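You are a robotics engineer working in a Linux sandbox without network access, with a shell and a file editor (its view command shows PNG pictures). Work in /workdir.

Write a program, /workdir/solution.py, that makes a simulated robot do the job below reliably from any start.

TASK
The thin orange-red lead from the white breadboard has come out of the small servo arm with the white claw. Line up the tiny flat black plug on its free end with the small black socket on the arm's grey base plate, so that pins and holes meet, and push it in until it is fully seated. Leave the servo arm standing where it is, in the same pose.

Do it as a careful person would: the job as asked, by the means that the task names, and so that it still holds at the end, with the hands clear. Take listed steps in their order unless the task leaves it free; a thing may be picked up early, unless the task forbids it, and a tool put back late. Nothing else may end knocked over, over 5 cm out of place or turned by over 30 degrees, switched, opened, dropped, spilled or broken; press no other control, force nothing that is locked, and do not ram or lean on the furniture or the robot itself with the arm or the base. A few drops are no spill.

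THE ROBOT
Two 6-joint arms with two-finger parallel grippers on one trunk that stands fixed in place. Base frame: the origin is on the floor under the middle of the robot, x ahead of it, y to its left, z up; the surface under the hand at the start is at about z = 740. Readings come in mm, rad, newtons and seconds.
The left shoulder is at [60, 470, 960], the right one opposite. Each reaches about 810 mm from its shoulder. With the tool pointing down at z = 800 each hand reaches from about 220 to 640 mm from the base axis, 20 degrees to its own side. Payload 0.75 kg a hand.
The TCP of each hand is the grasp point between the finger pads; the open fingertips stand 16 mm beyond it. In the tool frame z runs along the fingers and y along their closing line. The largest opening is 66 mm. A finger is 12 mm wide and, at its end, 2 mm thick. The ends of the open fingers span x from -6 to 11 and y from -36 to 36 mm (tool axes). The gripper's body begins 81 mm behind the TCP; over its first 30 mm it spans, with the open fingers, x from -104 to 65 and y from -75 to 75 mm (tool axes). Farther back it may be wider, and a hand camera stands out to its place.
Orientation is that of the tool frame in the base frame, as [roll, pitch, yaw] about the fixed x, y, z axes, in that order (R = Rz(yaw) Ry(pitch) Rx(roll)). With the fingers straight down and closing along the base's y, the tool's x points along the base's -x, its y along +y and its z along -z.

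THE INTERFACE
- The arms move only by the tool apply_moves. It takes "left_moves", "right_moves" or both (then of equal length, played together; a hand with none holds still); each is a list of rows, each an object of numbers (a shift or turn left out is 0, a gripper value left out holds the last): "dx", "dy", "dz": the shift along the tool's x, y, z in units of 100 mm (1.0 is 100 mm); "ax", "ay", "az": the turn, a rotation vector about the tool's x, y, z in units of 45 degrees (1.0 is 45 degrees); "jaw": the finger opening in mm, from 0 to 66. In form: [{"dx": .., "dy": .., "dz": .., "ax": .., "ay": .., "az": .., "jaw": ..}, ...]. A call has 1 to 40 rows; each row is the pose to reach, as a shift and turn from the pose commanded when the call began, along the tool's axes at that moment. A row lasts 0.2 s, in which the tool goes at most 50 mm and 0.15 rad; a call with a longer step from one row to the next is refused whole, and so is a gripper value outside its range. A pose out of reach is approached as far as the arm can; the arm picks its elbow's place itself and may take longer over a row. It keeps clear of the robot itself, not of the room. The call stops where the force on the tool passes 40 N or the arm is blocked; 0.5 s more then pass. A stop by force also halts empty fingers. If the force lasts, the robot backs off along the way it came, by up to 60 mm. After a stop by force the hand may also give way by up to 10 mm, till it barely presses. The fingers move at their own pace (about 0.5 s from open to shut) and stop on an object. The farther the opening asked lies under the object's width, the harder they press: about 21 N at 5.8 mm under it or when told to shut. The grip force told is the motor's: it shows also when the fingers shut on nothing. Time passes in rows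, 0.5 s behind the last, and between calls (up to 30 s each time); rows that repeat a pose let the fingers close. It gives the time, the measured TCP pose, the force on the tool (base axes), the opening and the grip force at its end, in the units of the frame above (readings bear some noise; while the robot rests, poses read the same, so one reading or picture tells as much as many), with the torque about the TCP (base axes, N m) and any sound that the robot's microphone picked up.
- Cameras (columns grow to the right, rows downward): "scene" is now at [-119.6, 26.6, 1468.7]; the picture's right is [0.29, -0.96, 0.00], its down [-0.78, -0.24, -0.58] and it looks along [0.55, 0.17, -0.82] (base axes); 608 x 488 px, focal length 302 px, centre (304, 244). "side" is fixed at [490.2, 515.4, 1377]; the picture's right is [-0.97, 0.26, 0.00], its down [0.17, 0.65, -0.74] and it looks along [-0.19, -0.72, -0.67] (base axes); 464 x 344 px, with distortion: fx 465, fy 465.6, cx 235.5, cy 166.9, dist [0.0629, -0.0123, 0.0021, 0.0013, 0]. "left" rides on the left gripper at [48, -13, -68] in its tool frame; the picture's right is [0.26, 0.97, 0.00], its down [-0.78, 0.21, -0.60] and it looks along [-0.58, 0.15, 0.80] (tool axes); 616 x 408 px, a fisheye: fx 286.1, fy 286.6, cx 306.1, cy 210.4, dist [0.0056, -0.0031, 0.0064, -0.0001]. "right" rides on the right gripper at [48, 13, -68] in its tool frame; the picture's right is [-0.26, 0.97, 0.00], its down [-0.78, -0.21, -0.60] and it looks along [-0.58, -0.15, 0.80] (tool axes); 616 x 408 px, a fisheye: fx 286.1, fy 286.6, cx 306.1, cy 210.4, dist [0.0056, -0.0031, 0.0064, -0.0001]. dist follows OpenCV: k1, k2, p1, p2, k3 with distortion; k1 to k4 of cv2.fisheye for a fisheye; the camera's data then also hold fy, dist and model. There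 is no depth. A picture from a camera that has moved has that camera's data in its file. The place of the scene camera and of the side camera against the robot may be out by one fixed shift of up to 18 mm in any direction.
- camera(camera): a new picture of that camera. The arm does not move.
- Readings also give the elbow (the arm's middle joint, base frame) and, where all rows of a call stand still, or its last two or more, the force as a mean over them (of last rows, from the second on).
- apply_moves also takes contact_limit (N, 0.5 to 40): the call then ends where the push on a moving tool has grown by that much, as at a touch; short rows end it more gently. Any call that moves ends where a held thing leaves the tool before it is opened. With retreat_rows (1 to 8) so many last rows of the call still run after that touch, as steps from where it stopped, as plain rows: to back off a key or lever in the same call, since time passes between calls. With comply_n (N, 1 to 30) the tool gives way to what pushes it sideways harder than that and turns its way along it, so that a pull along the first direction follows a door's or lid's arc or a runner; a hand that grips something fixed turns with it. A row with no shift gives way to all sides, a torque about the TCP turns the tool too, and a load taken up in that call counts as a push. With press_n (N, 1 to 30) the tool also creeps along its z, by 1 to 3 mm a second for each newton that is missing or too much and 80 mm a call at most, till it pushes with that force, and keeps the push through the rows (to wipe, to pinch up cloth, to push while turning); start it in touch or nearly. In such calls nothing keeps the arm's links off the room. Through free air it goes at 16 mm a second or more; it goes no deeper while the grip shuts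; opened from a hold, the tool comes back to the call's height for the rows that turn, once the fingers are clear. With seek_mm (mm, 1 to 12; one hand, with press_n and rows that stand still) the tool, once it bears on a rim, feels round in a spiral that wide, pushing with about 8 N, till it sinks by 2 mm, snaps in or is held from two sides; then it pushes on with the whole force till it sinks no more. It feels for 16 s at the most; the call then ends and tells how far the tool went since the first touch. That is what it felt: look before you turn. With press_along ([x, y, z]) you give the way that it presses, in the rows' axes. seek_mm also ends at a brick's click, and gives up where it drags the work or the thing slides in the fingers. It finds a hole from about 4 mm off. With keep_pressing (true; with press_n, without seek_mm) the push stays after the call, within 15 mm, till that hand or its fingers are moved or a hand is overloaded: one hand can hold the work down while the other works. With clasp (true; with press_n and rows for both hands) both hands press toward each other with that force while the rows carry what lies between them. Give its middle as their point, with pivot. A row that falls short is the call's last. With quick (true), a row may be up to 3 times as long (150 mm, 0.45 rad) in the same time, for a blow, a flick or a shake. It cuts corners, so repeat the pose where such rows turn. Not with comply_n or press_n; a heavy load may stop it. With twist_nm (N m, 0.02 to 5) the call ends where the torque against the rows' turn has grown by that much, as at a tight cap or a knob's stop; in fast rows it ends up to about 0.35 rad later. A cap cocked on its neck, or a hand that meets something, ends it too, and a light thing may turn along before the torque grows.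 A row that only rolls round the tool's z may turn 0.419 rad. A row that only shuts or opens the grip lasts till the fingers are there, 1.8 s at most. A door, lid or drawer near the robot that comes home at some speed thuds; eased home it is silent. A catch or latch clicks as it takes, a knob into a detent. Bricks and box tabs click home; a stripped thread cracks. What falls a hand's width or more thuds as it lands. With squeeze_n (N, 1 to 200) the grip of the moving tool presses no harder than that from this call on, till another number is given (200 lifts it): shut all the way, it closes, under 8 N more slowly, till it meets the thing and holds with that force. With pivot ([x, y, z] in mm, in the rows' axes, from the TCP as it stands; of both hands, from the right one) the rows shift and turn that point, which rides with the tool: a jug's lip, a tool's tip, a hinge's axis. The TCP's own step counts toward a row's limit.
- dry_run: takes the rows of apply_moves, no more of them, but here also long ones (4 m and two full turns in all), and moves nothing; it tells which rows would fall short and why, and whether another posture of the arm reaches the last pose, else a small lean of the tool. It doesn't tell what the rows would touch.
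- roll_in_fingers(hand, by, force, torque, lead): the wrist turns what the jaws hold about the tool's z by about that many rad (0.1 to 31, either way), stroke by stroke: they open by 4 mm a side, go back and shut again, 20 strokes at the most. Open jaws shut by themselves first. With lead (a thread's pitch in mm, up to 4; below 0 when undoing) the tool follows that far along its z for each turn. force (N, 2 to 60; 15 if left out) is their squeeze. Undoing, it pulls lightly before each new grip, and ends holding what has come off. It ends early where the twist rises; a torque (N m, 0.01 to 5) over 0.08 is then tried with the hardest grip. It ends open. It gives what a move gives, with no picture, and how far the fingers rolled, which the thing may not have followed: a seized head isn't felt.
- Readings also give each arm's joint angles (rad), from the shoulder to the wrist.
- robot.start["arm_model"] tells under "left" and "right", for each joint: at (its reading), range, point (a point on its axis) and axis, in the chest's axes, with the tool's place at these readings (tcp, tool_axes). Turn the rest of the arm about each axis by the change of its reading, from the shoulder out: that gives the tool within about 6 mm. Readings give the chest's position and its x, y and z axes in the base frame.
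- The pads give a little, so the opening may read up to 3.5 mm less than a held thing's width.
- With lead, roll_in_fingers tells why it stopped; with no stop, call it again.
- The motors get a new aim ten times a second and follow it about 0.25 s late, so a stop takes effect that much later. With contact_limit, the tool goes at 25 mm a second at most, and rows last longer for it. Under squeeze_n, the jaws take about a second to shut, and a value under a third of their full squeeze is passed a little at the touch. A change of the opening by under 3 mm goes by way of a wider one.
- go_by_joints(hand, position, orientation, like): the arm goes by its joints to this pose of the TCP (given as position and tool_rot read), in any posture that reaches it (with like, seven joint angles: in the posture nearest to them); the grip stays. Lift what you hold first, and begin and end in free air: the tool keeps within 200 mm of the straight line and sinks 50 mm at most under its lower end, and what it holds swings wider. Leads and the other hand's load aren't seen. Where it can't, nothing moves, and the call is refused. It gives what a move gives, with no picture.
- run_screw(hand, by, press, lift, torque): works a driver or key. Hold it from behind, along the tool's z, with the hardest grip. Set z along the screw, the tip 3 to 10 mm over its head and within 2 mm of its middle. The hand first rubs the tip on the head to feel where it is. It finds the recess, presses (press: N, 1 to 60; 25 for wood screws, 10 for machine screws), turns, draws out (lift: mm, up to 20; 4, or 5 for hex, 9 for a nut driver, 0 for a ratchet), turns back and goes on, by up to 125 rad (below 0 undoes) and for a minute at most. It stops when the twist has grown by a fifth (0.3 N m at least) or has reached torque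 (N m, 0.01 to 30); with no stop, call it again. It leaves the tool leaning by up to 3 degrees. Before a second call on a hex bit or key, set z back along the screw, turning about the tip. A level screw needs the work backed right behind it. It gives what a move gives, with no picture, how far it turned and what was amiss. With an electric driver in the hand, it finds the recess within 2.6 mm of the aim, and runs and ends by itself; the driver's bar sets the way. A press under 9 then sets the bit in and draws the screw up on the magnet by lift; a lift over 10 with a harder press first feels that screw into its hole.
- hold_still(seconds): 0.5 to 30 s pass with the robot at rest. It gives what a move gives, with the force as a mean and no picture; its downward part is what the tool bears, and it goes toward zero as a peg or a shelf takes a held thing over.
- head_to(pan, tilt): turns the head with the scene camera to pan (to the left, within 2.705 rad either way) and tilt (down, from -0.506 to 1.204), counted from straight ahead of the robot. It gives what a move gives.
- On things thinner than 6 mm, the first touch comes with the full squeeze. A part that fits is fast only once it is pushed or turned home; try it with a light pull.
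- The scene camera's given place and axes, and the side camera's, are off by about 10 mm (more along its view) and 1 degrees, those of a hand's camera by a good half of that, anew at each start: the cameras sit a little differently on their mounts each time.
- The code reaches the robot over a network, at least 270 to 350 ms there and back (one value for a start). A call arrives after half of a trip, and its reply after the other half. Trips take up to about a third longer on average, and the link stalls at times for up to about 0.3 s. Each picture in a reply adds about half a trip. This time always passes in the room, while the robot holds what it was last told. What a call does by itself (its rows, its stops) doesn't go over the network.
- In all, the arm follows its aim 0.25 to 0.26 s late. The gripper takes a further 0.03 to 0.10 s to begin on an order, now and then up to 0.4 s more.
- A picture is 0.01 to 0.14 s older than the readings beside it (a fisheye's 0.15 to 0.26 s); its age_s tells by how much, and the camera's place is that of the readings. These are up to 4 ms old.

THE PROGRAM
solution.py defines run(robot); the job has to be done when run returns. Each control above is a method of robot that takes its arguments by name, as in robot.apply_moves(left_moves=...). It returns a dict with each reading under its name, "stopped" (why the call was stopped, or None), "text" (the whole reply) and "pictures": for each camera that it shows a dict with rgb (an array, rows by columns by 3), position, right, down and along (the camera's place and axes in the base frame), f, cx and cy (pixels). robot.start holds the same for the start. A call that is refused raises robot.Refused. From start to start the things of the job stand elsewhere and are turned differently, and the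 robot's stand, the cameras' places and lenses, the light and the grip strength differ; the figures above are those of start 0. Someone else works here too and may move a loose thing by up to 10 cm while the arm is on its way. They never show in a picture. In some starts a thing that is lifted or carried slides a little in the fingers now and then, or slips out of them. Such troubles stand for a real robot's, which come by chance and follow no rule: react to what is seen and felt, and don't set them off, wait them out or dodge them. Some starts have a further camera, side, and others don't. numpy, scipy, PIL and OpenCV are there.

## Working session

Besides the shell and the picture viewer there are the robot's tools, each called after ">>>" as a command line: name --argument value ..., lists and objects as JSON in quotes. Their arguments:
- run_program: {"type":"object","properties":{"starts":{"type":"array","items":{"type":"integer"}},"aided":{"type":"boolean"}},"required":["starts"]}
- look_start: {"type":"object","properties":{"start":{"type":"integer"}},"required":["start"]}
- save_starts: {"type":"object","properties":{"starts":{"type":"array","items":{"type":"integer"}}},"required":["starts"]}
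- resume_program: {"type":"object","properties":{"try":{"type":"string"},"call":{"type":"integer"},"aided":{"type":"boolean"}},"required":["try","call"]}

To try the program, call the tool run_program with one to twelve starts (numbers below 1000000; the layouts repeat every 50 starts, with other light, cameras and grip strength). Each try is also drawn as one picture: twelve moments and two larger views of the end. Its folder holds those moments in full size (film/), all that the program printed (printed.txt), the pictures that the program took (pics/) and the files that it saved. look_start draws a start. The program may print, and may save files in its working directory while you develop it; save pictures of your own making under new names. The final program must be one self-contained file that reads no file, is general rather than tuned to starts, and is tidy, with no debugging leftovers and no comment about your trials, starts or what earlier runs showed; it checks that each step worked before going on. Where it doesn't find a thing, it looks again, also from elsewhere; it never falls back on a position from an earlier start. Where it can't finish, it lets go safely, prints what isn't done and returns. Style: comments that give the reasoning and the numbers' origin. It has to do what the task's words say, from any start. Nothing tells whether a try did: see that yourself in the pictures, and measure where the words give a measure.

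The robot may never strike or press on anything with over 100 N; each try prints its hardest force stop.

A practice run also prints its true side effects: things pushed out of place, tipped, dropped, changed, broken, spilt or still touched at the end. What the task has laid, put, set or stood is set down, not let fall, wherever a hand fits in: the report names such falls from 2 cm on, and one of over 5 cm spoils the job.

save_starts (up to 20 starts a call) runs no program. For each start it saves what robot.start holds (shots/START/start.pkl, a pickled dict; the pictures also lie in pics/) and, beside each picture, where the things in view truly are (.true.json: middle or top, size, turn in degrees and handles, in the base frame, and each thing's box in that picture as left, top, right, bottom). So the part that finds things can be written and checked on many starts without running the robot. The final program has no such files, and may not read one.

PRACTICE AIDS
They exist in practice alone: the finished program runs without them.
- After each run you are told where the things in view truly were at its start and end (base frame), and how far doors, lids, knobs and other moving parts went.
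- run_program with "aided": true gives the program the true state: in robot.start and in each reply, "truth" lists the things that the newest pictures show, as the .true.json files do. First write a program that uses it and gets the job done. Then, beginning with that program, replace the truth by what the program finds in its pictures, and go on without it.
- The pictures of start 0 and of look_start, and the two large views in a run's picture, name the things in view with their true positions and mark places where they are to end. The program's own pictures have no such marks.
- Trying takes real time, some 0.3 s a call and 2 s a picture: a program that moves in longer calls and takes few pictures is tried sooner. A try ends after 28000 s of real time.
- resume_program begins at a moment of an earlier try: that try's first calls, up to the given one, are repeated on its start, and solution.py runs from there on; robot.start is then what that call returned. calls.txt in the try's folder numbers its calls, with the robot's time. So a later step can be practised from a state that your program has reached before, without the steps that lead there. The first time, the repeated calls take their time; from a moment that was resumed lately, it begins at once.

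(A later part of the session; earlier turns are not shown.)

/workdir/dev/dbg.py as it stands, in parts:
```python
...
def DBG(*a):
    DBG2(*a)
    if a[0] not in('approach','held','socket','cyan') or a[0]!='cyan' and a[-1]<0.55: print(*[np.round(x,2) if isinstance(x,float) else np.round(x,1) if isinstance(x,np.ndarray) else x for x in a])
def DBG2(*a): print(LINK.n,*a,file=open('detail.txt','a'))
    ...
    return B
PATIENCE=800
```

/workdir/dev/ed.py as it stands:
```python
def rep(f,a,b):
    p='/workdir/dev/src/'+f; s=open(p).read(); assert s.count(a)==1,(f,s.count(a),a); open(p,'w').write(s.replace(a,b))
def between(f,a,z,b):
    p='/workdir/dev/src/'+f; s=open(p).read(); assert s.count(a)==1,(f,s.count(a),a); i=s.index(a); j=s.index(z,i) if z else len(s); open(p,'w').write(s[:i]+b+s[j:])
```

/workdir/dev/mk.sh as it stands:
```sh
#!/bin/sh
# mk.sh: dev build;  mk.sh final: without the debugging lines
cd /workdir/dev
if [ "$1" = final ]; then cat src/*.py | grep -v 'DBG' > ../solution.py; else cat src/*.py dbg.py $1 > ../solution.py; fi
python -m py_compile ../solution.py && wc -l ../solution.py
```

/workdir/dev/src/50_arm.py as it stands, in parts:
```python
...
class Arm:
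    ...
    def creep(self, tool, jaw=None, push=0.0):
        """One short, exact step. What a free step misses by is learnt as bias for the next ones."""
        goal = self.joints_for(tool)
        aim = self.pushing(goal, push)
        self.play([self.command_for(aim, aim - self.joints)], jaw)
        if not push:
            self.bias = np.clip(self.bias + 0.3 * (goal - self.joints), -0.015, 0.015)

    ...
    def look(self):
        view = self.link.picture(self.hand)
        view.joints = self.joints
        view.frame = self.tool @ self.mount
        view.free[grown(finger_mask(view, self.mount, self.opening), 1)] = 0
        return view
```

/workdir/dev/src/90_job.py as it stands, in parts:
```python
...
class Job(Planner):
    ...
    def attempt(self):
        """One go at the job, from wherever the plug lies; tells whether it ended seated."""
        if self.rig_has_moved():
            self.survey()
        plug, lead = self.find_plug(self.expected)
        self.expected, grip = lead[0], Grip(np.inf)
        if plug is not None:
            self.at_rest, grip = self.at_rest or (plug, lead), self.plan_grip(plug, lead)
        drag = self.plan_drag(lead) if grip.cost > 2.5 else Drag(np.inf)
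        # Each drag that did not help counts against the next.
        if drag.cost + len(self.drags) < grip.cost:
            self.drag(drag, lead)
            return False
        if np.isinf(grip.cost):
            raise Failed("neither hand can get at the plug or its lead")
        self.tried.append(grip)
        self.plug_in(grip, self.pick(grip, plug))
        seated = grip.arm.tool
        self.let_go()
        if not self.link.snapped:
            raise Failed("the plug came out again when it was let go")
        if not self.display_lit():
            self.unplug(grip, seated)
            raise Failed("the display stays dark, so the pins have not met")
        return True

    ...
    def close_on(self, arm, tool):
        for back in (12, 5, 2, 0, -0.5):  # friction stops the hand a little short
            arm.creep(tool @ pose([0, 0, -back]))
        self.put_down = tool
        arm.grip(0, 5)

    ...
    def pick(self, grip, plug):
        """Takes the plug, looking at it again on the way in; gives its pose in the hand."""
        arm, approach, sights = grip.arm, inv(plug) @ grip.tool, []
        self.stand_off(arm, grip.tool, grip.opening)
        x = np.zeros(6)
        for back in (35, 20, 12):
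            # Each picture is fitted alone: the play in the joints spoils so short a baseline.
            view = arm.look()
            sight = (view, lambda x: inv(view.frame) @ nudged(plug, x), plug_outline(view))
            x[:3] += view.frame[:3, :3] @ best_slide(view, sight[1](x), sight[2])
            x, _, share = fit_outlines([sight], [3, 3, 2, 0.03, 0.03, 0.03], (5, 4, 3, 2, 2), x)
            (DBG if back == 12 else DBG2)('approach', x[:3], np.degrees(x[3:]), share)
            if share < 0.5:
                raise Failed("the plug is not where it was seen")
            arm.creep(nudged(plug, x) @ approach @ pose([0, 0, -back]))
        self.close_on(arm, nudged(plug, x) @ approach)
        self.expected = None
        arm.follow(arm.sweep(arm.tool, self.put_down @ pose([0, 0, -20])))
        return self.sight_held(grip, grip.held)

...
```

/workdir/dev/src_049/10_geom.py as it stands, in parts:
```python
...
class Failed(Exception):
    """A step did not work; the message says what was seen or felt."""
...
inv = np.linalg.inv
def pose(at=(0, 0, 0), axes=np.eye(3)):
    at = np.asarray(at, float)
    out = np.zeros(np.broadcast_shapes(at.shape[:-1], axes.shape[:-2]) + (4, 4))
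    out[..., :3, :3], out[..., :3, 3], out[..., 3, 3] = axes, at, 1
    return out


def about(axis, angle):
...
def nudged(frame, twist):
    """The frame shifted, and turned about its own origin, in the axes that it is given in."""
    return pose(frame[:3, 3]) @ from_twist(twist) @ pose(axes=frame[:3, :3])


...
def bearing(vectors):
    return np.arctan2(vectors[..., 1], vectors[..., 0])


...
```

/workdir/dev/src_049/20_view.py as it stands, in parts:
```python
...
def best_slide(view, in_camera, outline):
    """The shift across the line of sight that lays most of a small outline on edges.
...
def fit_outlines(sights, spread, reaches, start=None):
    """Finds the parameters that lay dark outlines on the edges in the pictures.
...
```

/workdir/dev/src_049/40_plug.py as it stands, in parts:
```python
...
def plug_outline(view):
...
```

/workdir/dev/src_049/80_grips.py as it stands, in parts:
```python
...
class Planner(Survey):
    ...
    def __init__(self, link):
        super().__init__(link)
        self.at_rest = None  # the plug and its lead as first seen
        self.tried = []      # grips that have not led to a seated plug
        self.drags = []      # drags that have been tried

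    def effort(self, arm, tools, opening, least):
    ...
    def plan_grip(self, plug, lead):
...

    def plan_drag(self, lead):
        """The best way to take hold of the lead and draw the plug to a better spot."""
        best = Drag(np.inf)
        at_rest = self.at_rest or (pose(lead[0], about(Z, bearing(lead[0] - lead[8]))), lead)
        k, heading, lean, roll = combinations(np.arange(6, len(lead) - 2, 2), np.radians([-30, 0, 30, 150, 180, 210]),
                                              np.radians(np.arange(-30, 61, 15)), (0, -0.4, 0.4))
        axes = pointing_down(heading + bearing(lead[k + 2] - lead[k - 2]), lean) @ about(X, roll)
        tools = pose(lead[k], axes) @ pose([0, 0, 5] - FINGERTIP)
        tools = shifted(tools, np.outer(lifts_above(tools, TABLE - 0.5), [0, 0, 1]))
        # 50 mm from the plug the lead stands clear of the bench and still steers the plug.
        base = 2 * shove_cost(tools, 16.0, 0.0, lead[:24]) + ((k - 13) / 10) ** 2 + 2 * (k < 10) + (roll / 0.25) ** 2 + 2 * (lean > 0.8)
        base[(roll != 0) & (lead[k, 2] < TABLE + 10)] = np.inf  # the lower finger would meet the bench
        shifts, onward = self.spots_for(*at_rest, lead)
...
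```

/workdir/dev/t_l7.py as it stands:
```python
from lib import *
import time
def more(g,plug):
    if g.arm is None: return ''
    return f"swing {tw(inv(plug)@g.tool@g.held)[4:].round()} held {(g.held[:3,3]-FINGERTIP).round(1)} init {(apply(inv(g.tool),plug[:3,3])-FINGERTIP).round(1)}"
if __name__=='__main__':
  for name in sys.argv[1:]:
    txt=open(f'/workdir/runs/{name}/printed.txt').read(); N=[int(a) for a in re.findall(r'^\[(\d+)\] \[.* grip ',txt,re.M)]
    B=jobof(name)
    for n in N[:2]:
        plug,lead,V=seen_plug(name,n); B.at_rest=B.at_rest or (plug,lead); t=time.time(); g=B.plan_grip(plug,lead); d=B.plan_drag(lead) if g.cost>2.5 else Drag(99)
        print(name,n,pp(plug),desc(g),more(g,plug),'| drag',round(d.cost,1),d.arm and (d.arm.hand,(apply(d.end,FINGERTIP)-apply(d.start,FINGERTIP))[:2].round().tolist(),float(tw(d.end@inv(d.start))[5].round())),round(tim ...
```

```bash
cd /workdir/dev; cp -r src src_050; cat ed.py; python - <<'E'
from ed import *
rep('80_grips.py','''        self.at_rest = None  # the plug and its lead as first seen
        self.tried = []      # grips that have not led to a seated plug
        self.drags = []      # drags that have been tried
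''','''        self.seen = []   # the plug and its lead, each time they were found
        self.tried = []  # grips that have not led to a seated plug
        self.drags = []  # drags that have been tried
''')
rep('80_grips.py','''        at_rest = self.at_rest or (pose(lead[0], about(Z, bearing(lead[0] - lead[8]))), lead)
''','''        at_rest = self.at_rest() if self.seen else (pose(lead[0], about(Z, bearing(lead[0] - lead[8]))), lead)
''')
rep('80_grips.py','''    def plan_drag(self, lead):
''','''    def at_rest(self):
        """How plug and lead will lie after a drag: as at first, unless the plug keeps another tilt."""
        alike = [(plug, lead) for plug, lead in self.seen if plug[2, :3] @ self.seen[-1][0][2, :3] > 0.9]
        return alike[0] if len(alike) > 1 else self.seen[0]

    def plan_drag(self, lead):
''')
rep('90_job.py','''            self.at_rest, grip = self.at_rest or (plug, lead), self.plan_grip(plug, lead)
''','''            self.seen.append((plug, lead))
            grip = self.plan_grip(plug, lead)
''')
between('90_job.py','''        x = np.zeros(6)
        for back in (35, 20, 12):''','''        self.close_on(arm, nudged(plug, x) @ approach)''','''        x, found = np.zeros(6), False
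        for back in (35, 20, 12):
            # Each picture is fitted alone: the play in the joints spoils so short a baseline.
            view = arm.look()
            sight = (view, lambda x: inv(view.frame) @ nudged(plug, x), plug_outline(view))
            slide = view.frame[:3, :3] @ best_slide(view, sight[1](x), sight[2])
            fit, _, share = fit_outlines([sight], [3, 3, 2, 0.03, 0.03, 0.03], (5, 4, 3, 2, 2), x + [*slide, 0, 0, 0])
            (DBG if back == 12 else DBG2)('approach', fit[:3], np.degrees(fit[3:]), share)
            # From close by the lead may hide much of the plug; then the last good fit stands.
            if share > 0.5:
                x, found = fit, True
            elif not found or share < 0.25:
                raise Failed("the plug is not where it was seen")
            arm.creep(nudged(plug, x) @ approach @ pose([0, 0, -back]))
''')
rep('90_job.py','arm, approach, sights = grip.arm, inv(plug) @ grip.tool, []','arm, approach = grip.arm, inv(plug) @ grip.tool')
E
sed -n '/def pick/,/def sight_held/p' src/90_job.py; cat src/40_plug.py
```

```text
def rep(f,a,b):
    p='/workdir/dev/src/'+f; s=open(p).read(); assert s.count(a)==1,(f,s.count(a),a); open(p,'w').write(s.replace(a,b))
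def between(f,a,z,b):
    p='/workdir/dev/src/'+f; s=open(p).read(); assert s.count(a)==1,(f,s.count(a),a); i=s.index(a); j=s.index(z,i) if z else len(s); open(p,'w').write(s[:i]+b+s[j:])
    def pick(self, grip, plug):
        """Takes the plug, looking at it again on the way in; gives its pose in the hand."""
        arm, approach = grip.arm, inv(plug) @ grip.tool
        self.stand_off(arm, grip.tool, grip.opening)
        x, found = np.zeros(6), False
        for back in (35, 20, 12):
            # Each picture is fitted alone: the play in the joints spoils so short a baseline.
            view = arm.look()
            sight = (view, lambda x: inv(view.frame) @ nudged(plug, x), plug_outline(view))
            slide = view.frame[:3, :3] @ best_slide(view, sight[1](x), sight[2])
            fit, _, share = fit_outlines([sight], [3, 3, 2, 0.03, 0.03, 0.03], (5, 4, 3, 2, 2), x + [*slide, 0, 0, 0])
            (DBG if back == 12 else DBG2)('approach', fit[:3], np.degrees(fit[3:]), share)
            # From close by the lead may hide much of the plug; then the last good fit stands.
            if share > 0.5:
                x, found = fit, True
            elif not found or share < 0.25:
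                raise Failed("the plug is not where it was seen")
            arm.creep(nudged(plug, x) @ approach @ pose([0, 0, -back]))
        self.close_on(arm, nudged(plug, x) @ approach)
        self.expected = None
        arm.follow(arm.sweep(arm.tool, self.put_down @ pose([0, 0, -20])))
        return self.sight_held(grip, grip.held)

    def sight_held(self, grip, held, proof=0.0):


# ---------------------------------------------------------------- the plug and its lead
# A block of 3 x 12 x 12 mm. Its axes: z toward the lead, x out of the flat face that
# bears a band of gold contacts near the foot.

PLUG = np.array([[-1.5, -6.0, -6.0], [1.5, 6.0, 6.0]])
PLUG_SKIN = box_skin(PLUG, 2.0)
LEAD_HEIGHT = 45.0  # the lead arches about 30 mm high from a standing plug
LEAD_STEP = 4.0


def sphere(count):
    """Evenly spread unit vectors."""
    z, round_ = np.linspace(-1, 1, count), 2.39996 * np.arange(count)
    return np.c_[np.sqrt(1 - z * z) * np.cos(round_), np.sqrt(1 - z * z) * np.sin(round_), z]


def plug_outline(view):
    covered = grown(view.orange > 0.5, 2)

    def outline(in_camera):
        points, tangents = box_outline(PLUG, inv(in_camera)[:3, 3], 0.8)
        pixels, normals = outline_pixels(view, in_camera, points, tangents)
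        keep = view.sees(pixels) & view.sees(pixels + 2.5 * normals) & ~sample(covered, pixels, order=0)
        return points[keep], tangents[keep]
    return outline


def plug_spots(view):
    """Middles of lone black spots of the plug's size, and how surely a lead runs up to each."""
    black = (view.black > 0.5).astype(np.uint8)
    joined = cv2.morphologyEx(black, cv2.MORPH_OPEN, np.ones((2, 2)))
    joined = cv2.morphologyEx(joined, cv2.MORPH_CLOSE, np.ones((7, 7)))  # the lead may cross it
    _, labels, stats, middles = cv2.connectedComponentsWithStats(joined * view.free)
    scale = length(view.on_level(middles, TABLE) - view.frame[:3, 3]) / view.focal[0]
    area, span = stats[:, 4] * scale ** 2, stats[:, 2:4].max(axis=1) * scale
    spots = np.flatnonzero((area > 20) & (area < 500) & (span > 7) & (span < 36) & (scale < 4))
    wire, weights = view.orange * ~grown(black, 1), []
    for k in spots:
        (x, y), r = middles[k].astype(int), int(25 / scale[k])
        patch = np.s_[max(y - r, 0):y + r + 1, max(x - r, 0):x + r + 1]
        lead = wire[patch].sum() * scale[k] ** 2
        clutter = black[patch][~grown(labels[patch] == k, 2)].sum() * scale[k] ** 2
        weights.append((0.3 + 0.7 * min(lead / 20, 1)) / (1 + clutter / 100))
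    return middles[spots], np.array(weights)


def plug_places(views):
    """Points that look like the plug in two views or more, the likeliest first."""
    spots = [(k, view.frame[:3, 3], view.frame[:3, :3] @ ray)
             for k, view in enumerate(views) for ray in view.rays(plug_spots(view)[0])]
    found = []
    for (i, a, u), (j, b, v) in itertools.combinations(spots, 2):
        if i == j or u @ v > 0.985:
            continue
        s, t = np.linalg.lstsq(np.c_[u, -v], b - a, rcond=None)[0]
        point = (a + s * u + b + t * v) / 2
        if min(s, t) > 60 and length(a + s * u - point) < 3 and point[2] > TABLE - 8:
            votes = np.zeros(len(views))
            for k, eye, ray in spots:
                votes[k] = max(votes[k], 1 - length(np.cross(point - eye, ray)) / 10)
            found.append((votes.sum(), point))
    places = []
    for _, point in sorted(found, key=lambda entry: -entry[0]):
        if all(length(point - place) > 15 for place in places):
            places.append(point)
    return places


def fit_plug(views, near):
    """The plug's pose from close views, and the share of its outline that fits.

    The last view counts as exact; the others' frames are shifted to agree with it.
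    """
    ups = sphere(300)
    ups = pointing_down(np.arctan2(ups[:, 1], ups[:, 0]), np.arccos(-ups[:, 2]))
    guesses = pose(near, (ups[:, None] @ about(Z, np.radians(np.arange(0, 180, 12)))).reshape(-1, 3, 3))
    body = apply(guesses, np.stack(combinations([0], [-5.3, 0, 5.3], [-5.3, 0, 5.3]), axis=1))
    stub = apply(guesses, [[0, 0, 8], [0, 0, 10], [0, 0, 12]])
    score = 0
    for view in views:
        # A hard shadow passes for black too, but the plug is darker still.
        solid = np.maximum(view.black, 0.6 * view.orange) * np.clip(1.3 - 1.5 * view.grey / view.bench.mean(), 0.5, 1.1)
        solid, wire = (cv2.GaussianBlur(part, (0, 0), 1.5) for part in (solid, view.orange))
        on_body, on_stub = view.project(body), view.project(stub)
        score = score + np.max([sample(solid, on_body + slide).mean(axis=1) + 0.3 * sample(wire, on_stub + slide).mean(axis=1)
                                for slide in itertools.product(range(-8, 9, 2), repeat=2)], axis=0)
    outlines = [plug_outline(view) for view in views]
    spread = [3, 3, 3, 0.3, 0.3, 0.3] + [0.8] * 3 * (len(views) - 1) + [0.05] * 3

    def placed(guess, k):
        return lambda x: inv(shifted(views[k].frame, x[6 + 3 * k:9 + 3 * k])) @ guess @ from_twist(x)

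    fits = []
    for _ in range(8):
        guess = guesses[np.argmax(score)]
        sights = [(view, placed(guess, k), outlines[k]) for k, view in enumerate(views)]
        x = np.zeros(len(spread))
        for reaches in ((5, 4, 3, 2), (3, 2, 2)):
            x[6:] -= np.concatenate([view.frame[:3, :3] @ best_slide(view, place(x), outline) for view, place, outline in sights])
            x, _, share = fit_outlines(sights, spread, reaches, x)
        fits.append((share + score.max() / len(views), share, guess @ from_twist(x), x[6:].reshape(-1, 3)))
        score[(guesses[:, :3, 2] @ guess[:3, 2] > 0.93) & (np.abs(guesses[:, :3, 0] @ guess[:3, 0]) > 0.93)] = 0
    _, share, plug, shifts = max(fits, key=lambda fit: fit[0])
    rise = [0, 0, max(TABLE - 1 - apply(plug, PLUG_SKIN)[:, 2].min(), 0)]  # it cannot be sunk in the bench
    plug = shifted(plug, rise)
    for view, shift in zip(views, shifts + rise):
        view.frame = shifted(view.frame, shift)
    # The outline is the same in eight ways; the gold and the lead tell them apart.
    sides = plug @ pose(axes=about(Z, np.arange(8) // 4 * np.pi) @ about(X, np.arange(8) * np.pi / 2))
    return max(sides, key=lambda side: sum(gold_shown(view, side) for view in views) + trace_lead(views, side, 6)[1] / 4), share


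def facing(view, plug):
    """The cosine of the angle at which the view meets the plug's gold side."""
    return unit(apply(inv(plug), view.frame[:3, 3]))[0]


def gold_shown(view, plug):
    """About 1 where the view shows the contacts in their place, below 0 where it should and does not."""
    pixels = view.project(apply(plug, np.stack(combinations([1.5], np.arange(-4, 5), [-3, -2, -1, 2, 3, 4]), axis=1)))
    red, green, blue = (sample(view.rgb[..., k], pixels) / view.bench[k] for k in range(3))
    # This is about 0.1 for the contacts, and nothing for the orange lead that may cross them.
    band, rest = np.clip((2 * green - red - blue) / (green + 0.1), 0, 0.2).reshape(-1, 2, 3).mean(axis=(0, 2))
    return np.clip(4 * facing(view, plug) - 1, 0, 1) * (band - rest - 0.025) / 0.07


def trace_lead(views, plug, steps=45):
    """Points along the lead from the plug on, as far as all views agree on it, and their score."""
    wires = [np.minimum(1.3 * cv2.GaussianBlur(np.minimum(2 * view.orange, 1), (0, 0), 1.5), 1) for view in views]
    fan = sphere(600)
    paths, scores = apply(plug, [[[0, 0, 6 - LEAD_STEP], [0, 0, 6]]]), np.zeros(1)
    for _ in range(steps):
        straight = unit(paths[:, -1] - paths[:, -2]) @ fan.T
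        old, way = np.nonzero(straight > 0.75)
        points = paths[old, -1] + LEAD_STEP * fan[way]
        pixels = [view.project(points) for view in views]
        seen = np.sum([view.sees(at) for view, at in zip(views, pixels)], axis=0)
        support = np.sum([sample(wire, at, mode="constant") for wire, at in zip(wires, pixels)], axis=0) / np.maximum(seen, 2)
        total = scores[old] + support - 2 * (1 - straight[old, way])
        best = np.argsort(-total)
        best = best[(support[best] > 0.73) & (points[best, 2] > TABLE - 3) & (points[best, 2] < TABLE + LEAD_HEIGHT + 10)]
        # The best path into each cubic millimetre goes on, unless it has doubled back on itself.
        best = best[np.sort(np.unique(np.round(points[best]), axis=0, return_index=True)[1])[:80]]
        best = best[length(paths[old[best], :-1] - points[best, None]).min(axis=1) > 6]
        if not len(best):
            break
        paths, scores = np.concatenate([paths[old[best]], points[best, None]], axis=1), total[best]
    return paths[0, 1:], scores[0]


def lead_through(views, point, reach=45):
    """The lead that passes through a point, from one end of what the views show to the other."""
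    def onward(start, way, steps):
        axes = pointing_down(bearing(way), np.arccos(-unit(way)[2]))
        return trace_lead(views, pose(start, axes) @ pose([0, 0, -6]), steps)

    half, _ = max((onward(point, way, 6) for way in sphere(14)), key=lambda trace: trace[1])
    if len(half) < 3:
        return half
    return np.vstack([onward(point, point - half[2], reach)[0][:0:-1], onward(point, half[2] - point, reach)[0]])


def is_lead_end(views, plug, lead):
    """Whether the lead ends at this plug; a dark wire that crosses under it looks like one seen edge on."""
    if len(lead) < 9 or max(abs(facing(view, plug)) for view in views) < 0.38:
        return False
    return length(lead_through(views, lead[5], 15)[:, None] - lead).min(axis=1).max() < 32
```

```bash
cd /workdir/dev; sed -i 's/B.at_rest=B.at_rest or (plug,lead)/B.seen.append((plug,lead))/' t_l7.py; sed -i 's/^PATIENCE=800/PATIENCE=1200/' dbg.py; ./mk.sh
```

```text
1832 ../solution.py
```

>>> run_program --starts '[24,74,78,70,262,266]' --aided true

```text
start 24: the program ran to its end; ended at 297 s after 133 calls; force stops 0; side effects: none; picture: runs/051_start24/film.png
truly, at the start (base frame, mm): servo lead rig plug middle [456.0, 176.0, 746.0], turned 36.0 degrees; servo claw rig middle [432.0, -114.0, 765.0], turned -159.0 degrees; claw finger middle [295.0, -145.0, 828.0], turned to 17.5 degrees (shut 0.0, open 35.0); claw boom middle [385.0, -122.0, 826.0], turned to -0.0 degrees (shut -25.0, open 50.0); claw thumb middle [309.0, -182.0, 828.0], turned to 17.5 degrees (shut 0.0, open 35.0); claw wrist middle [336.0, -144.0, 815.0], turned to 0.0 degrees (shut -75.0, open 75.0); claw turntable middle [431.0, -111.0, 815.0], turned to -0.0 degrees (shut -75.0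, open 75.0); roll knob middle [494.0, 294.0, 769.0], turned to -0.0 degrees (shut -150.0, open 150.0); tilt knob middle [513.0, 269.0, 769.0], turned to -50.0 degrees (shut -150.0, open 150.0); pan knob middle [474.0, 319.0, 769.0], turned to 0.0 degrees (shut -150.0, open 150.0); claw knob middle [533.0, 244.0, 769.0], turned to 0.0 degrees (shut -150.0, open 150.0); knob board middle [522.0, 287.0, 760.0], turned -52.0 degrees; servo lead middle [585.0, 226.0, 758.0]; claw wire middle [566.0, 344.0, 798.0]; crocodile clip middle [609.0, 288.0, 793.0], turned -142.0 degrees; pan wire middle [555.0, 365.0, 794.0]
truly, at the end (base frame, mm): servo lead rig plug middle [488.0, -115.0, 762.0], turned -159.0 degrees; servo claw rig middle [432.0, -114.0, 765.0], turned -159.0 degrees; stripboard middle [475.0, -595.0, 748.0], turned -84.0 degrees; pliers middle [557.0, -616.0, 748.0], turned -94.0 degrees; claw thumb middle [309.0, -182.0, 828.0], turned to 17.5 degrees (shut 0.0, open 35.0); tilt knob middle [513.0, 269.0, 769.0], turned to -50.0 degrees (shut -150.0, open 150.0); weight disc middle [599.0, 363.0, 768.0], turned -102.0 degrees; breadboard middle [634.0, 371.0, 806.0], turned -142.0 degrees; knob board middle [522.0, 287.0, 760.0], turned -52.0 degrees; fibreboard base plate middle [632.0, 450.0, 742.0], turned -113.0 degrees; claw knob middle [533.0, 244.0, 769.0], turned to 0.0 degrees (shut -150.0, open 150.0); claw finger middle [295.0, -145.0, 828.0], turned to 17.5 degrees (shut 0.0, open 35.0); claw wrist middle [336.0, -144.0, 815.0], turned to 0.0 degrees (shut -75.0, open 75.0); claw boom middle [385.0, -122.0, 826.0], turned to -0.1 degrees (shut -25.0, open 50.0); test cube middle [650.0, -335.0, 748.0], turned -78.0 degrees; screw dish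 middle [680.0, -410.0, 753.0], turned -90.0 degrees
truly, parts that move: claw finger turns from 0 (shut) to 35 (open) degrees: 17.5 at the start, 17.5 to 17.5 on the way, 17.5 at the end; claw boom turns from -25 (shut) to 50 (open) degrees: -0 at the start, -0.1 to -0 on the way, -0.1 at the end; claw thumb turns from 0 (shut) to 35 (open) degrees: 17.5 at the start, 17.5 to 17.5 on the way, 17.5 at the end; claw wrist turns from -75 (shut) to 75 (open) degrees: 0 at the start, 0 to 0 on the way, 0 at the end; claw turntable turns from -75 (shut) to 75 (open) degrees: -0 at the start, -0 to -0 on the way, -0 at the end; roll knob turns from -150 (shut) to 150 (open) degrees: -0 at the start, -0 to -0 on the way, -0 at the end; tilt knob turns from -150 (shut) to 150 (open) degrees: -50 at the start, -50 to -50 on the way, -50 at the end; pan knob turns from -150 (shut) to 150 (open) degrees: 0 at the start, 0 to 0 on the way, 0 at the end
stored s.pkl 33
[43] [458.4 172.5 746.1] yaw 36 tilt 1 46 grip none
aim [0. 0. 0.] 1.0
lead 1.3 1.0
dragged 5.38 left [ -14.4 -137.6] 50.0
[79] [421.2  29.7 746.1] yaw 124 tilt 3 46 grip 0.7 right w3 lean 44 open 14
slack 11.98
  [112] ['heard: snap']
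ins 0 0 0 [-0.3 -0.3  0.2 -0.1 -0.1 -0.1] 2.2
END 133 296.9 TRUE [488.0, -115.0, 762.0] inrig [-51.9  21.   22. ] yaw -159.0 tilt 0

start 74: the program ran to its end; ended at 298 s after 135 calls; force stops 0; side effects: none; picture: runs/051_start74/film.png
truly, at the start (base frame, mm): servo lead rig plug middle [456.0, 176.0, 746.0], turned 36.0 degrees; servo claw rig middle [432.0, -114.0, 765.0], turned -159.0 degrees; claw boom middle [385.0, -122.0, 826.0], turned to -0.0 degrees (shut -25.0, open 50.0); claw finger middle [295.0, -145.0, 828.0], turned to 17.5 degrees (shut 0.0, open 35.0); claw wrist middle [336.0, -144.0, 815.0], turned to 0.0 degrees (shut -75.0, open 75.0); claw thumb middle [309.0, -182.0, 828.0], turned to 17.5 degrees (shut 0.0, open 35.0); claw turntable middle [431.0, -111.0, 815.0], turned to -0.0 degrees (shut -75.0, open 75.0); pan knob middle [474.0, 319.0, 769.0], turned to 0.0 degrees (shut -150.0, open 150.0); roll knob middle [494.0, 294.0, 769.0], turned to -0.0 degrees (shut -150.0, open 150.0); crocodile clip middle [550.0, 362.0, 800.0], turned -142.0 degrees; claw wire middle [566.0, 344.0, 798.0]; roll wire middle [553.0, 366.0, 793.0]; pan wire middle [555.0, 365.0, 794.0]; knob board middle [522.0, 287.0, 760.0], turned -52.0 degrees; tilt wire middle [599.0, 330.0, 801.0]; crocodile clip middle [608.0, 288.0, 793.0], turned -142.0 degrees
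truly, at the end (base frame, mm): servo lead rig plug middle [488.0, -115.0, 762.0], turned -159.0 degrees; servo claw rig middle [432.0, -114.0, 765.0], turned -159.0 degrees; crocodile clip middle [550.0, 362.0, 800.0], turned -142.0 degrees; stripboard middle [475.0, -595.0, 748.0], turned -84.0 degrees; pan wire middle [555.0, 365.0, 794.0]; pliers middle [557.0, -615.0, 748.0], turned -94.0 degrees; claw thumb middle [310.0, -182.0, 828.0], turned to 17.5 degrees (shut 0.0, open 35.0); weight disc middle [598.0, 363.0, 768.0], turned -102.0 degrees; breadboard middle [634.0, 371.0, 806.0], turned -142.0 degrees; knob board middle [522.0, 287.0, 760.0], turned -52.0 degrees; crocodile clip middle [608.0, 288.0, 793.0], turned -142.0 degrees; fibreboard base plate middle [632.0, 451.0, 742.0], turned -113.0 degrees; claw finger middle [295.0, -145.0, 828.0], turned to 17.5 degrees (shut 0.0, open 35.0); claw wrist middle [336.0, -144.0, 815.0], turned to 0.0 degrees (shut -75.0, open 75.0); claw boom middle [385.0, -122.0, 826.0], turned to -0.1 degrees (shut -25.0, open 50.0); test cube middle [650.0, -335.0, 748.0], turned -78.0 degrees
truly, parts that move: claw boom turns from -25 (shut) to 50 (open) degrees: -0 at the start, -0.1 to -0 on the way, -0.1 at the end; claw finger turns from 0 (shut) to 35 (open) degrees: 17.5 at the start, 17.5 to 17.5 on the way, 17.5 at the end; claw wrist turns from -75 (shut) to 75 (open) degrees: 0 at the start, 0 to 0 on the way, 0 at the end; claw thumb turns from 0 (shut) to 35 (open) degrees: 17.5 at the start, 17.5 to 17.5 on the way, 17.5 at the end; claw turntable turns from -75 (shut) to 75 (open) degrees: -0 at the start, -0 to 0.1 on the way, 0.1 at the end; pan knob turns from -150 (shut) to 150 (open) degrees: 0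 at the start, 0 to 0 on the way, 0 at the end; roll knob turns from -150 (shut) to 150 (open) degrees: -0 at the start, -0 to -0 on the way, -0 at the end; tilt knob turns from -150 (shut) to 150 (open) degrees: -50 at the start, -50 to -50 on the way, -50 at the end
stored s.pkl 34
[44] [459.6 172.3 745.8] yaw 37 tilt 1 44 grip none
aim [0. 0. 0.] 1.0
lead 1.6 1.0
dragged 5.59 left [  -8.  -136.1] 50.0
[80] [420.8  31.7 745.6] yaw 123 tilt 4 46 grip 0.8 right w3 lean 44 open 14
slack 11.97
  [114] ['heard: snap']
ins 0 -0.7 0 [-0.6 -0.9 -0.4 -0.   0.2  0.1] 2.2
END 135 298.0 TRUE [488.0, -115.0, 762.0] inrig [-51.9  21.   22. ] yaw -159.0 tilt 0

start 78: the program ran to its end; ended at 439 s after 180 calls; force stops 0; side effects: none; picture: runs/051_start78/film.png
truly, at the start (base frame, mm): servo lead rig plug middle [453.0, 119.0, 746.0], turned -88.0 degrees; servo claw rig middle [411.0, -69.0, 765.0], turned 113.0 degrees; claw turntable middle [414.0, -68.0, 815.0], turned to -0.0 degrees (shut -75.0, open 75.0); claw boom middle [402.0, -22.0, 826.0], turned to -0.0 degrees (shut -25.0, open 50.0); claw finger middle [375.0, 66.0, 828.0], turned to 17.5 degrees (shut 0.0, open 35.0); claw wrist middle [378.0, 26.0, 815.0], turned to 0.0 degrees (shut -75.0, open 75.0); claw thumb middle [339.0, 51.0, 828.0], turned to 17.5 degrees (shut 0.0, open 35.0); pan knob middle [474.0, 269.0, 769.0], turned to 0.0 degrees (shut -150.0, open 150.0); roll knob middle [494.0, 244.0, 769.0], turned to -0.0 degrees (shut -150.0, open 150.0); tilt knob middle [513.0, 219.0, 769.0], turned to -50.0 degrees (shut -150.0, open 150.0); crocodile clip middle [550.0, 312.0, 800.0], turned -142.0 degrees; claw knob middle [533.0, 194.0, 769.0], turned to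 0.0 degrees (shut -150.0, open 150.0); claw wire middle [566.0, 294.0, 798.0]; roll wire middle [553.0, 316.0, 793.0]; pan wire middle [555.0, 315.0, 794.0]; knob board middle [522.0, 237.0, 760.0], turned -52.0 degrees
truly, at the end (base frame, mm): servo lead rig plug middle [412.0, -125.0, 762.0], turned 105.0 degrees; servo claw rig middle [411.0, -69.0, 765.0], turned 113.0 degrees; crocodile clip middle [552.0, 299.0, 800.0], turned -153.0 degrees; stripboard middle [475.0, -645.0, 748.0], turned -84.0 degrees; roll wire middle [556.0, 301.0, 793.0]; pan wire middle [558.0, 300.0, 794.0]; pan knob middle [470.0, 268.0, 769.0], turned to -0.0 degrees (shut -150.0, open 150.0); claw wire middle [565.0, 278.0, 798.0]; roll knob middle [486.0, 240.0, 769.0], turned to -0.0 degrees (shut -150.0, open 150.0); pliers middle [557.0, -665.0, 748.0], turned -94.0 degrees; weight disc middle [598.0, 313.0, 768.0], turned -102.0 degrees; tilt wire middle [595.0, 258.0, 802.0]; test cube middle [650.0, -385.0, 748.0], turned -78.0 degrees; tilt knob middle [501.0, 213.0, 769.0], turned to -50.0 degrees (shut -150.0, open 150.0); fibreboard base plate middle [632.0, 401.0, 742.0], turned -113.0 degrees; knob board middle [513.0, 229.0, 760.0], turned -61.0 degrees
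truly, parts that move: claw turntable turns from -75 (shut) to 75 (open) degrees: -0 at the start, -0.3 to -0 on the way, -0.3 at the end; claw boom turns from -25 (shut) to 50 (open) degrees: -0 at the start, -0.1 to -0 on the way, -0.1 at the end; claw finger turns from 0 (shut) to 35 (open) degrees: 17.5 at the start, 17.5 to 17.5 on the way, 17.5 at the end; claw wrist turns from -75 (shut) to 75 (open) degrees: 0 at the start, 0 to 0 on the way, 0 at the end; claw thumb turns from 0 (shut) to 35 (open) degrees: 17.5 at the start, 17.5 to 17.5 on the way, 17.5 at the end; pan knob turns from -150 (shut) to 150 (open) degrees: 0 at the start, 0 to 0 on the way, -0 at the end; roll knob turns from -150 (shut) to 150 (open) degrees: -0 at the start, -0 to -0 on the way, -0 at the end; tilt knob turns from -150 (shut) to 150 (open) degrees: -50 at the start, -50 to -50 on the way, -50 at the end
stored s.pkl 72
[82] [449.8 114.7 745.1] yaw -89 tilt 1 46 grip none
aim [-1.  1. -0.] 0.97
lead 0.3 1.0
dragged 11.09 left [  89.5 -134.9] 25.0
[125] [546.5 -17.8 745.1] yaw -31 tilt 1 22 grip 6.0 right w3 lean -24 open 17
slack 10.64
  [159] ['heard: snap']
ins 0 -1 0 [ 0.2 -0.6 -0.8 -0.2 -0.   0. ] 2.0
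END 180 438.4 TRUE [412.0, -125.0, 762.0] inrig [-51.9  21.   22. ] yaw 105.0 tilt 0

start 70: the program ran to its end; ended at 261 s after 148 calls; force stops 0; side effects: none; picture: runs/051_start70/film.png
truly, at the start (base frame, mm): servo lead rig plug middle [358.0, 179.0, 746.0], turned -106.0 degrees; servo claw rig middle [423.0, -28.0, 765.0], turned 26.0 degrees; claw turntable middle [425.0, -31.0, 815.0], turned to -0.0 degrees (shut -75.0, open 75.0); claw boom middle [469.0, -16.0, 826.0], turned to -0.0 degrees (shut -25.0, open 50.0); claw wrist middle [516.0, 10.0, 815.0], turned to 0.0 degrees (shut -75.0, open 75.0); claw finger middle [557.0, 14.0, 828.0], turned to 17.5 degrees (shut 0.0, open 35.0); claw thumb middle [539.0, 50.0, 828.0], turned to 17.5 degrees (shut 0.0, open 35.0); roll knob middle [494.0, 294.0, 769.0], turned to -0.0 degrees (shut -150.0, open 150.0); pan knob middle [474.0, 319.0, 769.0], turned to 0.0 degrees (shut -150.0, open 150.0); tilt knob middle [513.0, 269.0, 769.0], turned to -50.0 degrees (shut -150.0, open 150.0); claw knob middle [533.0, 244.0, 769.0], turned to 0.0 degrees (shut -150.0, open 150.0); knob board middle [522.0, 287.0, 760.0], turned -52.0 degrees; crocodile clip middle [550.0, 362.0, 800.0], turned -142.0 degrees; claw wire middle [566.0, 344.0, 798.0]; servo lead middle [560.0, 247.0, 758.0]; roll wire middle [553.0, 366.0, 793.0]
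truly, at the end (base frame, mm): servo lead rig plug middle [367.0, -32.0, 762.0], turned 18.0 degrees; servo claw rig middle [423.0, -28.0, 765.0], turned 26.0 degrees; crocodile clip middle [534.0, 339.0, 800.0], turned -155.0 degrees; pan knob middle [451.0, 314.0, 769.0], turned to -0.0 degrees (shut -150.0, open 150.0); roll wire middle [538.0, 342.0, 793.0]; pan wire middle [540.0, 341.0, 794.0]; stripboard middle [475.0, -595.0, 748.0], turned -84.0 degrees; claw wire middle [546.0, 318.0, 798.0]; roll knob middle [464.0, 285.0, 769.0], turned to -0.0 degrees (shut -150.0, open 150.0); tilt wire middle [575.0, 296.0, 801.0]; tilt knob middle [478.0, 257.0, 769.0], turned to -50.0 degrees (shut -150.0, open 150.0); capacitor middle [601.0, 296.0, 814.0], turned -155.0 degrees; knob board middle [490.0, 273.0, 760.0], turned -65.0 degrees; pliers middle [557.0, -616.0, 748.0], turned -94.0 degrees; weight disc middle [599.0, 363.0, 768.0], turned -102.0 degrees; breadboard middle [619.0, 328.0, 806.0], turned -155.0 degrees
truly, parts that move: claw turntable turns from -75 (shut) to 75 (open) degrees: -0 at the start, -0 to -0 on the way, 0 at the end; claw boom turns from -25 (shut) to 50 (open) degrees: -0 at the start, -0.4 to -0 on the way, -0.4 at the end; claw wrist turns from -75 (shut) to 75 (open) degrees: 0 at the start, 0 to 0.2 on the way, 0.2 at the end; claw finger turns from 0 (shut) to 35 (open) degrees: 17.5 at the start, 17.5 to 17.5 on the way, 17.5 at the end; claw thumb turns from 0 (shut) to 35 (open) degrees: 17.5 at the start, 17.5 to 17.5 on the way, 17.5 at the end; roll knob turns from -150 (shut) to 150 (open) degrees: -0 at the start, -0 to -0 on the way, -0 at the end; pan knob turns from -150 (shut) to 150 (open) degrees: 0 at the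 start, 0 to 0 on the way, -0 at the end; tilt knob turns from -150 (shut) to 150 (open) degrees: -50 at the start, -50 to -50 on the way, -50 at the end
stored s.pkl 31
[41] [358.6 182.2 745.1] yaw -105 tilt 2 46 grip 1.4 left w12 lean 41 open 20
slack 11.34
  [127] ['heard: snap']
ins 2.5 -1 5 [ 1.1  0.4 -0.7 -0.6 -4.7  0.2] 11.6
END 148 260.5 TRUE [367.0, -32.0, 762.0] inrig [-52.1  21.   22. ] yaw 18.0 tilt 0

start 262: the program ran to its end; ended at 318 s after 132 calls; force stops 0; side effects: none; picture: runs/051_start262/film.png
truly, at the start (base frame, mm): servo lead rig plug middle [411.0, 97.0, 746.0], turned -97.0 degrees; servo claw rig middle [369.0, -105.0, 765.0], turned 75.0 degrees; claw thumb middle [386.0, 34.0, 828.0], turned to 17.5 degrees (shut 0.0, open 35.0); claw finger middle [424.0, 24.0, 828.0], turned to 17.5 degrees (shut 0.0, open 35.0); claw boom middle [390.0, -63.0, 826.0], turned to -0.0 degrees (shut -25.0, open 50.0); claw turntable middle [372.0, -106.0, 815.0], turned to -0.0 degrees (shut -75.0, open 75.0); claw wrist middle [401.0, -10.0, 815.0], turned to 0.0 degrees (shut -75.0, open 75.0); knob board middle [522.0, 237.0, 760.0], turned -52.0 degrees; crocodile clip middle [550.0, 312.0, 800.0], turned -142.0 degrees; claw wire middle [566.0, 294.0, 798.0]; roll wire middle [553.0, 316.0, 793.0]; pan wire middle [555.0, 315.0, 794.0]; crocodile clip middle [609.0, 238.0, 793.0], turned -142.0 degrees; tilt wire middle [599.0, 280.0, 801.0]; servo lead middle [586.0, 191.0, 758.0]; weight disc middle [599.0, 313.0, 768.0], turned -102.0 degrees
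truly, at the end (base frame, mm): servo lead rig plug middle [335.0, -150.0, 762.0], turned 73.0 degrees; servo claw rig middle [369.0, -105.0, 765.0], turned 75.0 degrees; stripboard middle [475.0, -645.0, 748.0], turned -84.0 degrees; weight disc middle [598.0, 313.0, 768.0], turned -102.0 degrees; pliers middle [557.0, -666.0, 748.0], turned -94.0 degrees; fibreboard base plate middle [632.0, 400.0, 742.0], turned -113.0 degrees; knob board middle [489.0, 216.0, 760.0], turned -76.0 degrees; test cube middle [650.0, -385.0, 748.0], turned -78.0 degrees; breadboard middle [625.0, 248.0, 804.0], turned -166.0 degrees; screw dish middle [680.0, -460.0, 753.0], turned -90.0 degrees; claw turntable middle [372.0, -106.0, 815.0], turned to -0.0 degrees (shut -75.0, open 75.0); claw boom middle [390.0, -62.0, 826.0], turned to -0.2 degrees (shut -25.0, open 50.0)
truly, parts that move: claw thumb turns from 0 (shut) to 35 (open) degrees: 17.5 at the start, 17.5 to 17.5 on the way, 17.5 at the end; claw finger turns from 0 (shut) to 35 (open) degrees: 17.5 at the start, 17.5 to 17.5 on the way, 17.5 at the end; claw boom turns from -25 (shut) to 50 (open) degrees: -0 at the start, -0.2 to -0 on the way, -0.2 at the end; claw turntable turns from -75 (shut) to 75 (open) degrees: -0 at the start, -0 to -0 on the way, -0 at the end; claw wrist turns from -75 (shut) to 75 (open) degrees: 0 at the start, 0 to 0.1 on the way, 0.1 at the end; pan knob turns from -150 (shut) to 150 (open) degrees: 0 at the start, 0 to 0 on the way, -0 at the end; roll knob turns from -150 (shut) to 150 (open) degrees: -0 at the start, -0 to -0 on the way, -0 at the end; claw knob turns from -150 (shut) to 150 (open) degrees: 0 at the start, 0 to 0 on the way, -0 at the end
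stored s.pkl 30
[40] [408.8 100.2 746.2] yaw -96 tilt 1 46 grip 14.4 left w3 lean 39 open 27
aim [0. 0. 0.] 0.97
lead 0.8 1.0
dragged 5.97 left [-159.7    2.5] -50.0
[76] [277.9 119.2 746. ] yaw -108 tilt 3 22 grip 4.4 right w3 lean 30 open 19
slack 11.98
  [112] ['heard: snap']
ins 0 -1 0 [ 0.3 -0.1 -0.9 -0.1 -0.1 -0.1] 2.3
END 132 318.3 TRUE [335.0, -150.0, 762.0] inrig [-52.3  21.2  22. ] yaw 73.0 tilt 0

start 266: the program ran to its end; ended at 215 s after 94 calls; force stops 0; side effects: none; picture: runs/051_start266/film.png
truly, at the start (base frame, mm): servo lead rig plug middle [416.0, 111.0, 746.0], turned -100.0 degrees; servo claw rig middle [386.0, -99.0, 765.0], turned 29.0 degrees; claw turntable middle [388.0, -102.0, 815.0], turned to -0.0 degrees (shut -75.0, open 75.0); claw boom middle [431.0, -84.0, 826.0], turned to -0.0 degrees (shut -25.0, open 50.0); claw wrist middle [476.0, -55.0, 815.0], turned to 0.0 degrees (shut -75.0, open 75.0); claw thumb middle [497.0, -14.0, 828.0], turned to 17.5 degrees (shut 0.0, open 35.0); claw finger middle [516.0, -48.0, 828.0], turned to 17.5 degrees (shut 0.0, open 35.0); pan knob middle [524.0, 219.0, 769.0], turned to 0.0 degrees (shut -150.0, open 150.0); knob board middle [572.0, 187.0, 760.0], turned -52.0 degrees; crocodile clip middle [600.0, 262.0, 800.0], turned -142.0 degrees; roll wire middle [603.0, 266.0, 793.0]; claw wire middle [616.0, 244.0, 798.0]; pan wire middle [605.0, 265.0, 794.0]; servo lead middle [616.0, 160.0, 759.0]; tilt wire middle [649.0, 230.0, 801.0]; crocodile clip middle [659.0, 188.0, 793.0], turned -142.0 degrees
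truly, at the end (base frame, mm): servo lead rig plug middle [331.0, -106.0, 762.0], turned 23.0 degrees; servo claw rig middle [386.0, -99.0, 765.0], turned 30.0 degrees; crocodile clip middle [580.0, 247.0, 800.0], turned -154.0 degrees; pan wire middle [586.0, 249.0, 794.0]; stripboard middle [525.0, -695.0, 748.0], turned -84.0 degrees; claw wire middle [593.0, 226.0, 798.0]; roll knob middle [512.0, 190.0, 769.0], turned to -0.0 degrees (shut -150.0, open 150.0); claw turntable middle [388.0, -102.0, 815.0], turned to -0.1 degrees (shut -75.0, open 75.0); test cube middle [700.0, -435.0, 748.0], turned -78.0 degrees; tilt wire middle [622.0, 205.0, 801.0]; weight disc middle [649.0, 263.0, 768.0], turned -102.0 degrees; pliers middle [607.0, -716.0, 748.0], turned -94.0 degrees; tilt knob middle [527.0, 162.0, 769.0], turned to -50.0 degrees (shut -150.0, open 150.0); knob board middle [539.0, 179.0, 760.0], turned -63.0 degrees; claw boom middle [431.0, -84.0, 826.0], turned to -0.1 degrees (shut -25.0, open 50.0); fibreboard base plate middle [682.0, 351.0, 742.0], turned -113.0 degrees
truly, parts that move: claw turntable turns from -75 (shut) to 75 (open) degrees: -0 at the start, -0.1 to -0 on the way, -0.1 at the end; claw boom turns from -25 (shut) to 50 (open) degrees: -0 at the start, -0.1 to -0 on the way, -0.1 at the end; claw wrist turns from -75 (shut) to 75 (open) degrees: 0 at the start, 0 to 0 on the way, 0 at the end; claw thumb turns from 0 (shut) to 35 (open) degrees: 17.5 at the start, 17.5 to 17.5 on the way, 17.5 at the end; claw finger turns from 0 (shut) to 35 (open) degrees: 17.5 at the start, 17.5 to 17.5 on the way, 17.5 at the end; pan knob turns from -150 (shut) to 150 (open) degrees: 0 at the start, 0 to 0 on the way, 0 at the end;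 claw knob turns from -150 (shut) to 150 (open) degrees: 0 at the start, 0 to 0 on the way, -0 at the end; tilt knob turns from -150 (shut) to 150 (open) degrees: -50 at the start, -50 to -50 on the way, -50 at the end
stored s.pkl 30
[40] [417.2 107.  745. ] yaw -99 tilt 1 46 grip 4.1 right w3 lean 47 open 17
slack 11.97
socket [1.1 1.1 0.4] [0.4 0.2 0.7] 0.4
  [74] ['heard: snap']
ins 0 -0.7 0 [ 0.4  0.7  0.1  0.1 -0.   0.2] 2.2
END 94 214.4 TRUE [331.0, -106.0, 762.0] inrig [-51.1  21.4  22. ] yaw 23.0 tilt 0
```

View /workdir/runs/051_start262/film.png

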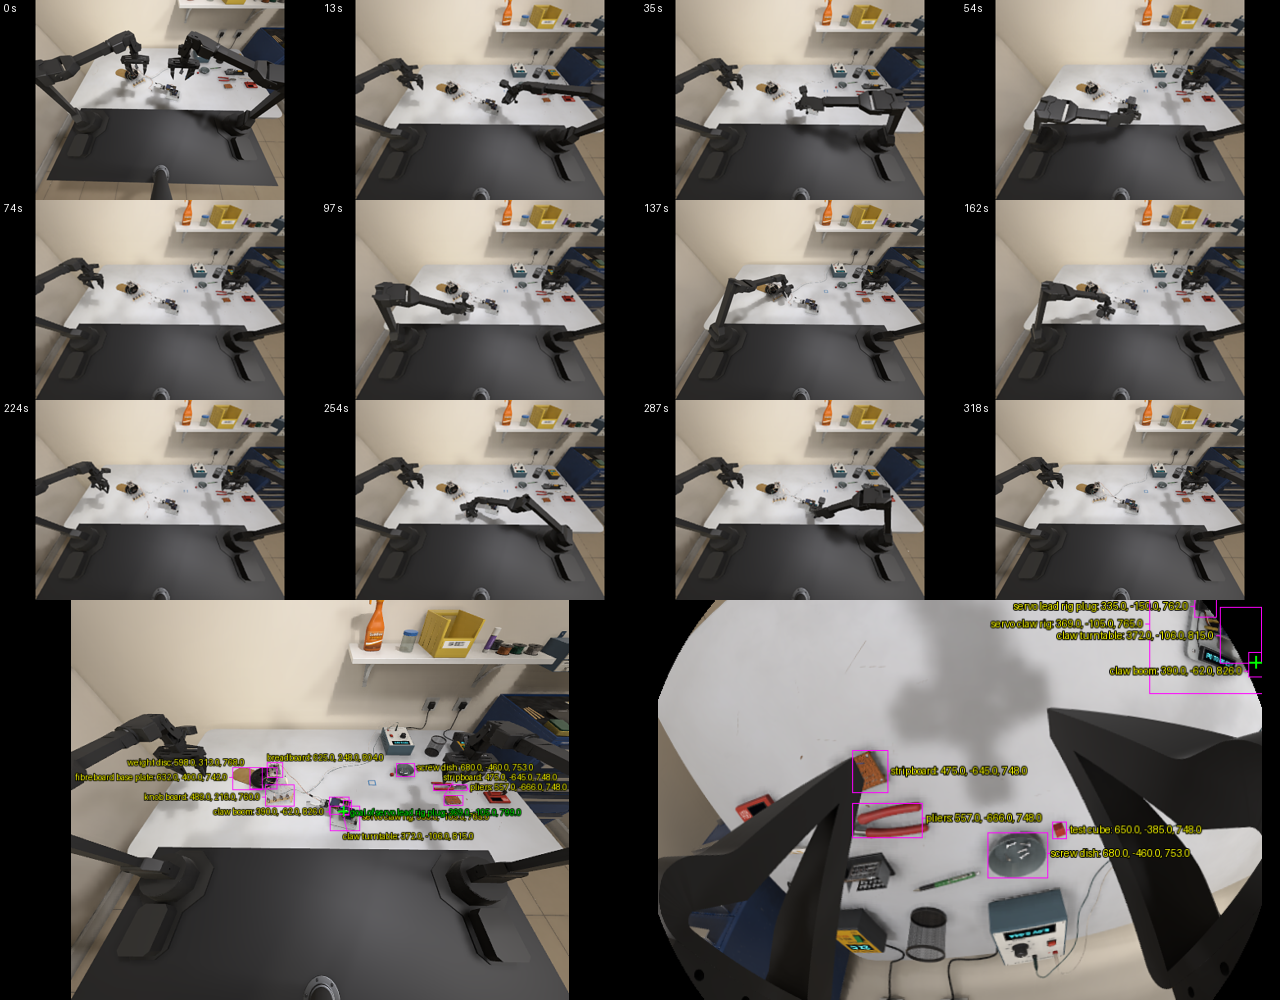

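```bash
ls /workdir/runs/051_start262/ /workdir/runs/051_start262/film; cat /workdir/dev/strip.py; cat /workdir/dev/t_v.py
```

```text
/workdir/runs/051_start262/:
calls.txt
detail.txt
film
film.png
log.pkl
moves.pkl
pics
printed.txt
s.pkl
solution.py

/workdir/runs/051_start262/film:
00_0s.png
01_13s.png
02_35s.png
03_54s.png
04_74s.png
05_97s.png
06_137s.png
07_162s.png
08_224s.png
09_254s.png
10_287s.png
11_318s.png
from lib import *
# strip.py run:n0-n1 ... : hand pictures round the fingertips, and the plug's true course
ims=[]
for a in sys.argv[1:]:
    name,r=a.split(':'); n0,n1=map(int,r.split('-')); L,M=run_(name)
    for e in L:
        if e['cam']!='scene' and n0<=e['n']<=n1 and e['tag']!='view_of':
            v=getview(e); p=e['truth']['servo lead rig plug']; c=v.pixels(apply(inv(e['mount']),FINGERTIP)).astype(int)
            im=show(v,k=1.25,crop=(c[0]-100,c[1]-100,c[0]+100,c[1]+70),g=0.7); cv2.putText(im,f"{name[-3:]} {e['n']} {e['tag']} y{p['yaw']:.0f} t{p['tilt']}",(2,12),0,0.45,(255,0,0),1); ims.append(im)
    last=None
    for m in M:
        if n0<=m['n']<=n1:
            p=m['truth']['servo lead rig plug']; s=f"w{m['w']:.0f} {np.array(p['centre'],int).tolist()} {p['yaw']:.0f} {p['tilt']}"
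            if s!=last: print(m['n'],m['tag'][0],s,end='; ')
            last=s
    print()
if ims: mont(ims,5,'/tmp/a.png')
from lib import *
# t_v.py run n... : pictures round the plug's true place
L,M=run_(sys.argv[1]); B=jobof(sys.argv[1]); ims=[]
for e in L:
    if str(e['n']) in sys.argv[2:] and e['cam']!='scene':
        v=getview(e); p=e['truth']['servo lead rig plug']; c=v.project(apply(B.rig@inv(rigof(e['truth'])),p['centre']))
        im=show(v,k=1.5,crop=(c[0]-90,c[1]-75,c[0]+90,c[1]+65),g=0.7); cv2.putText(im,f"{e['n']} {e['tag']} y{p['yaw']:.0f} t{p['tilt']} z{p['centre'][2]:.0f}",(2,12),0,0.45,(255,0,0),1); ims.append(im)
mont(ims,5,'/tmp/a.png')
```

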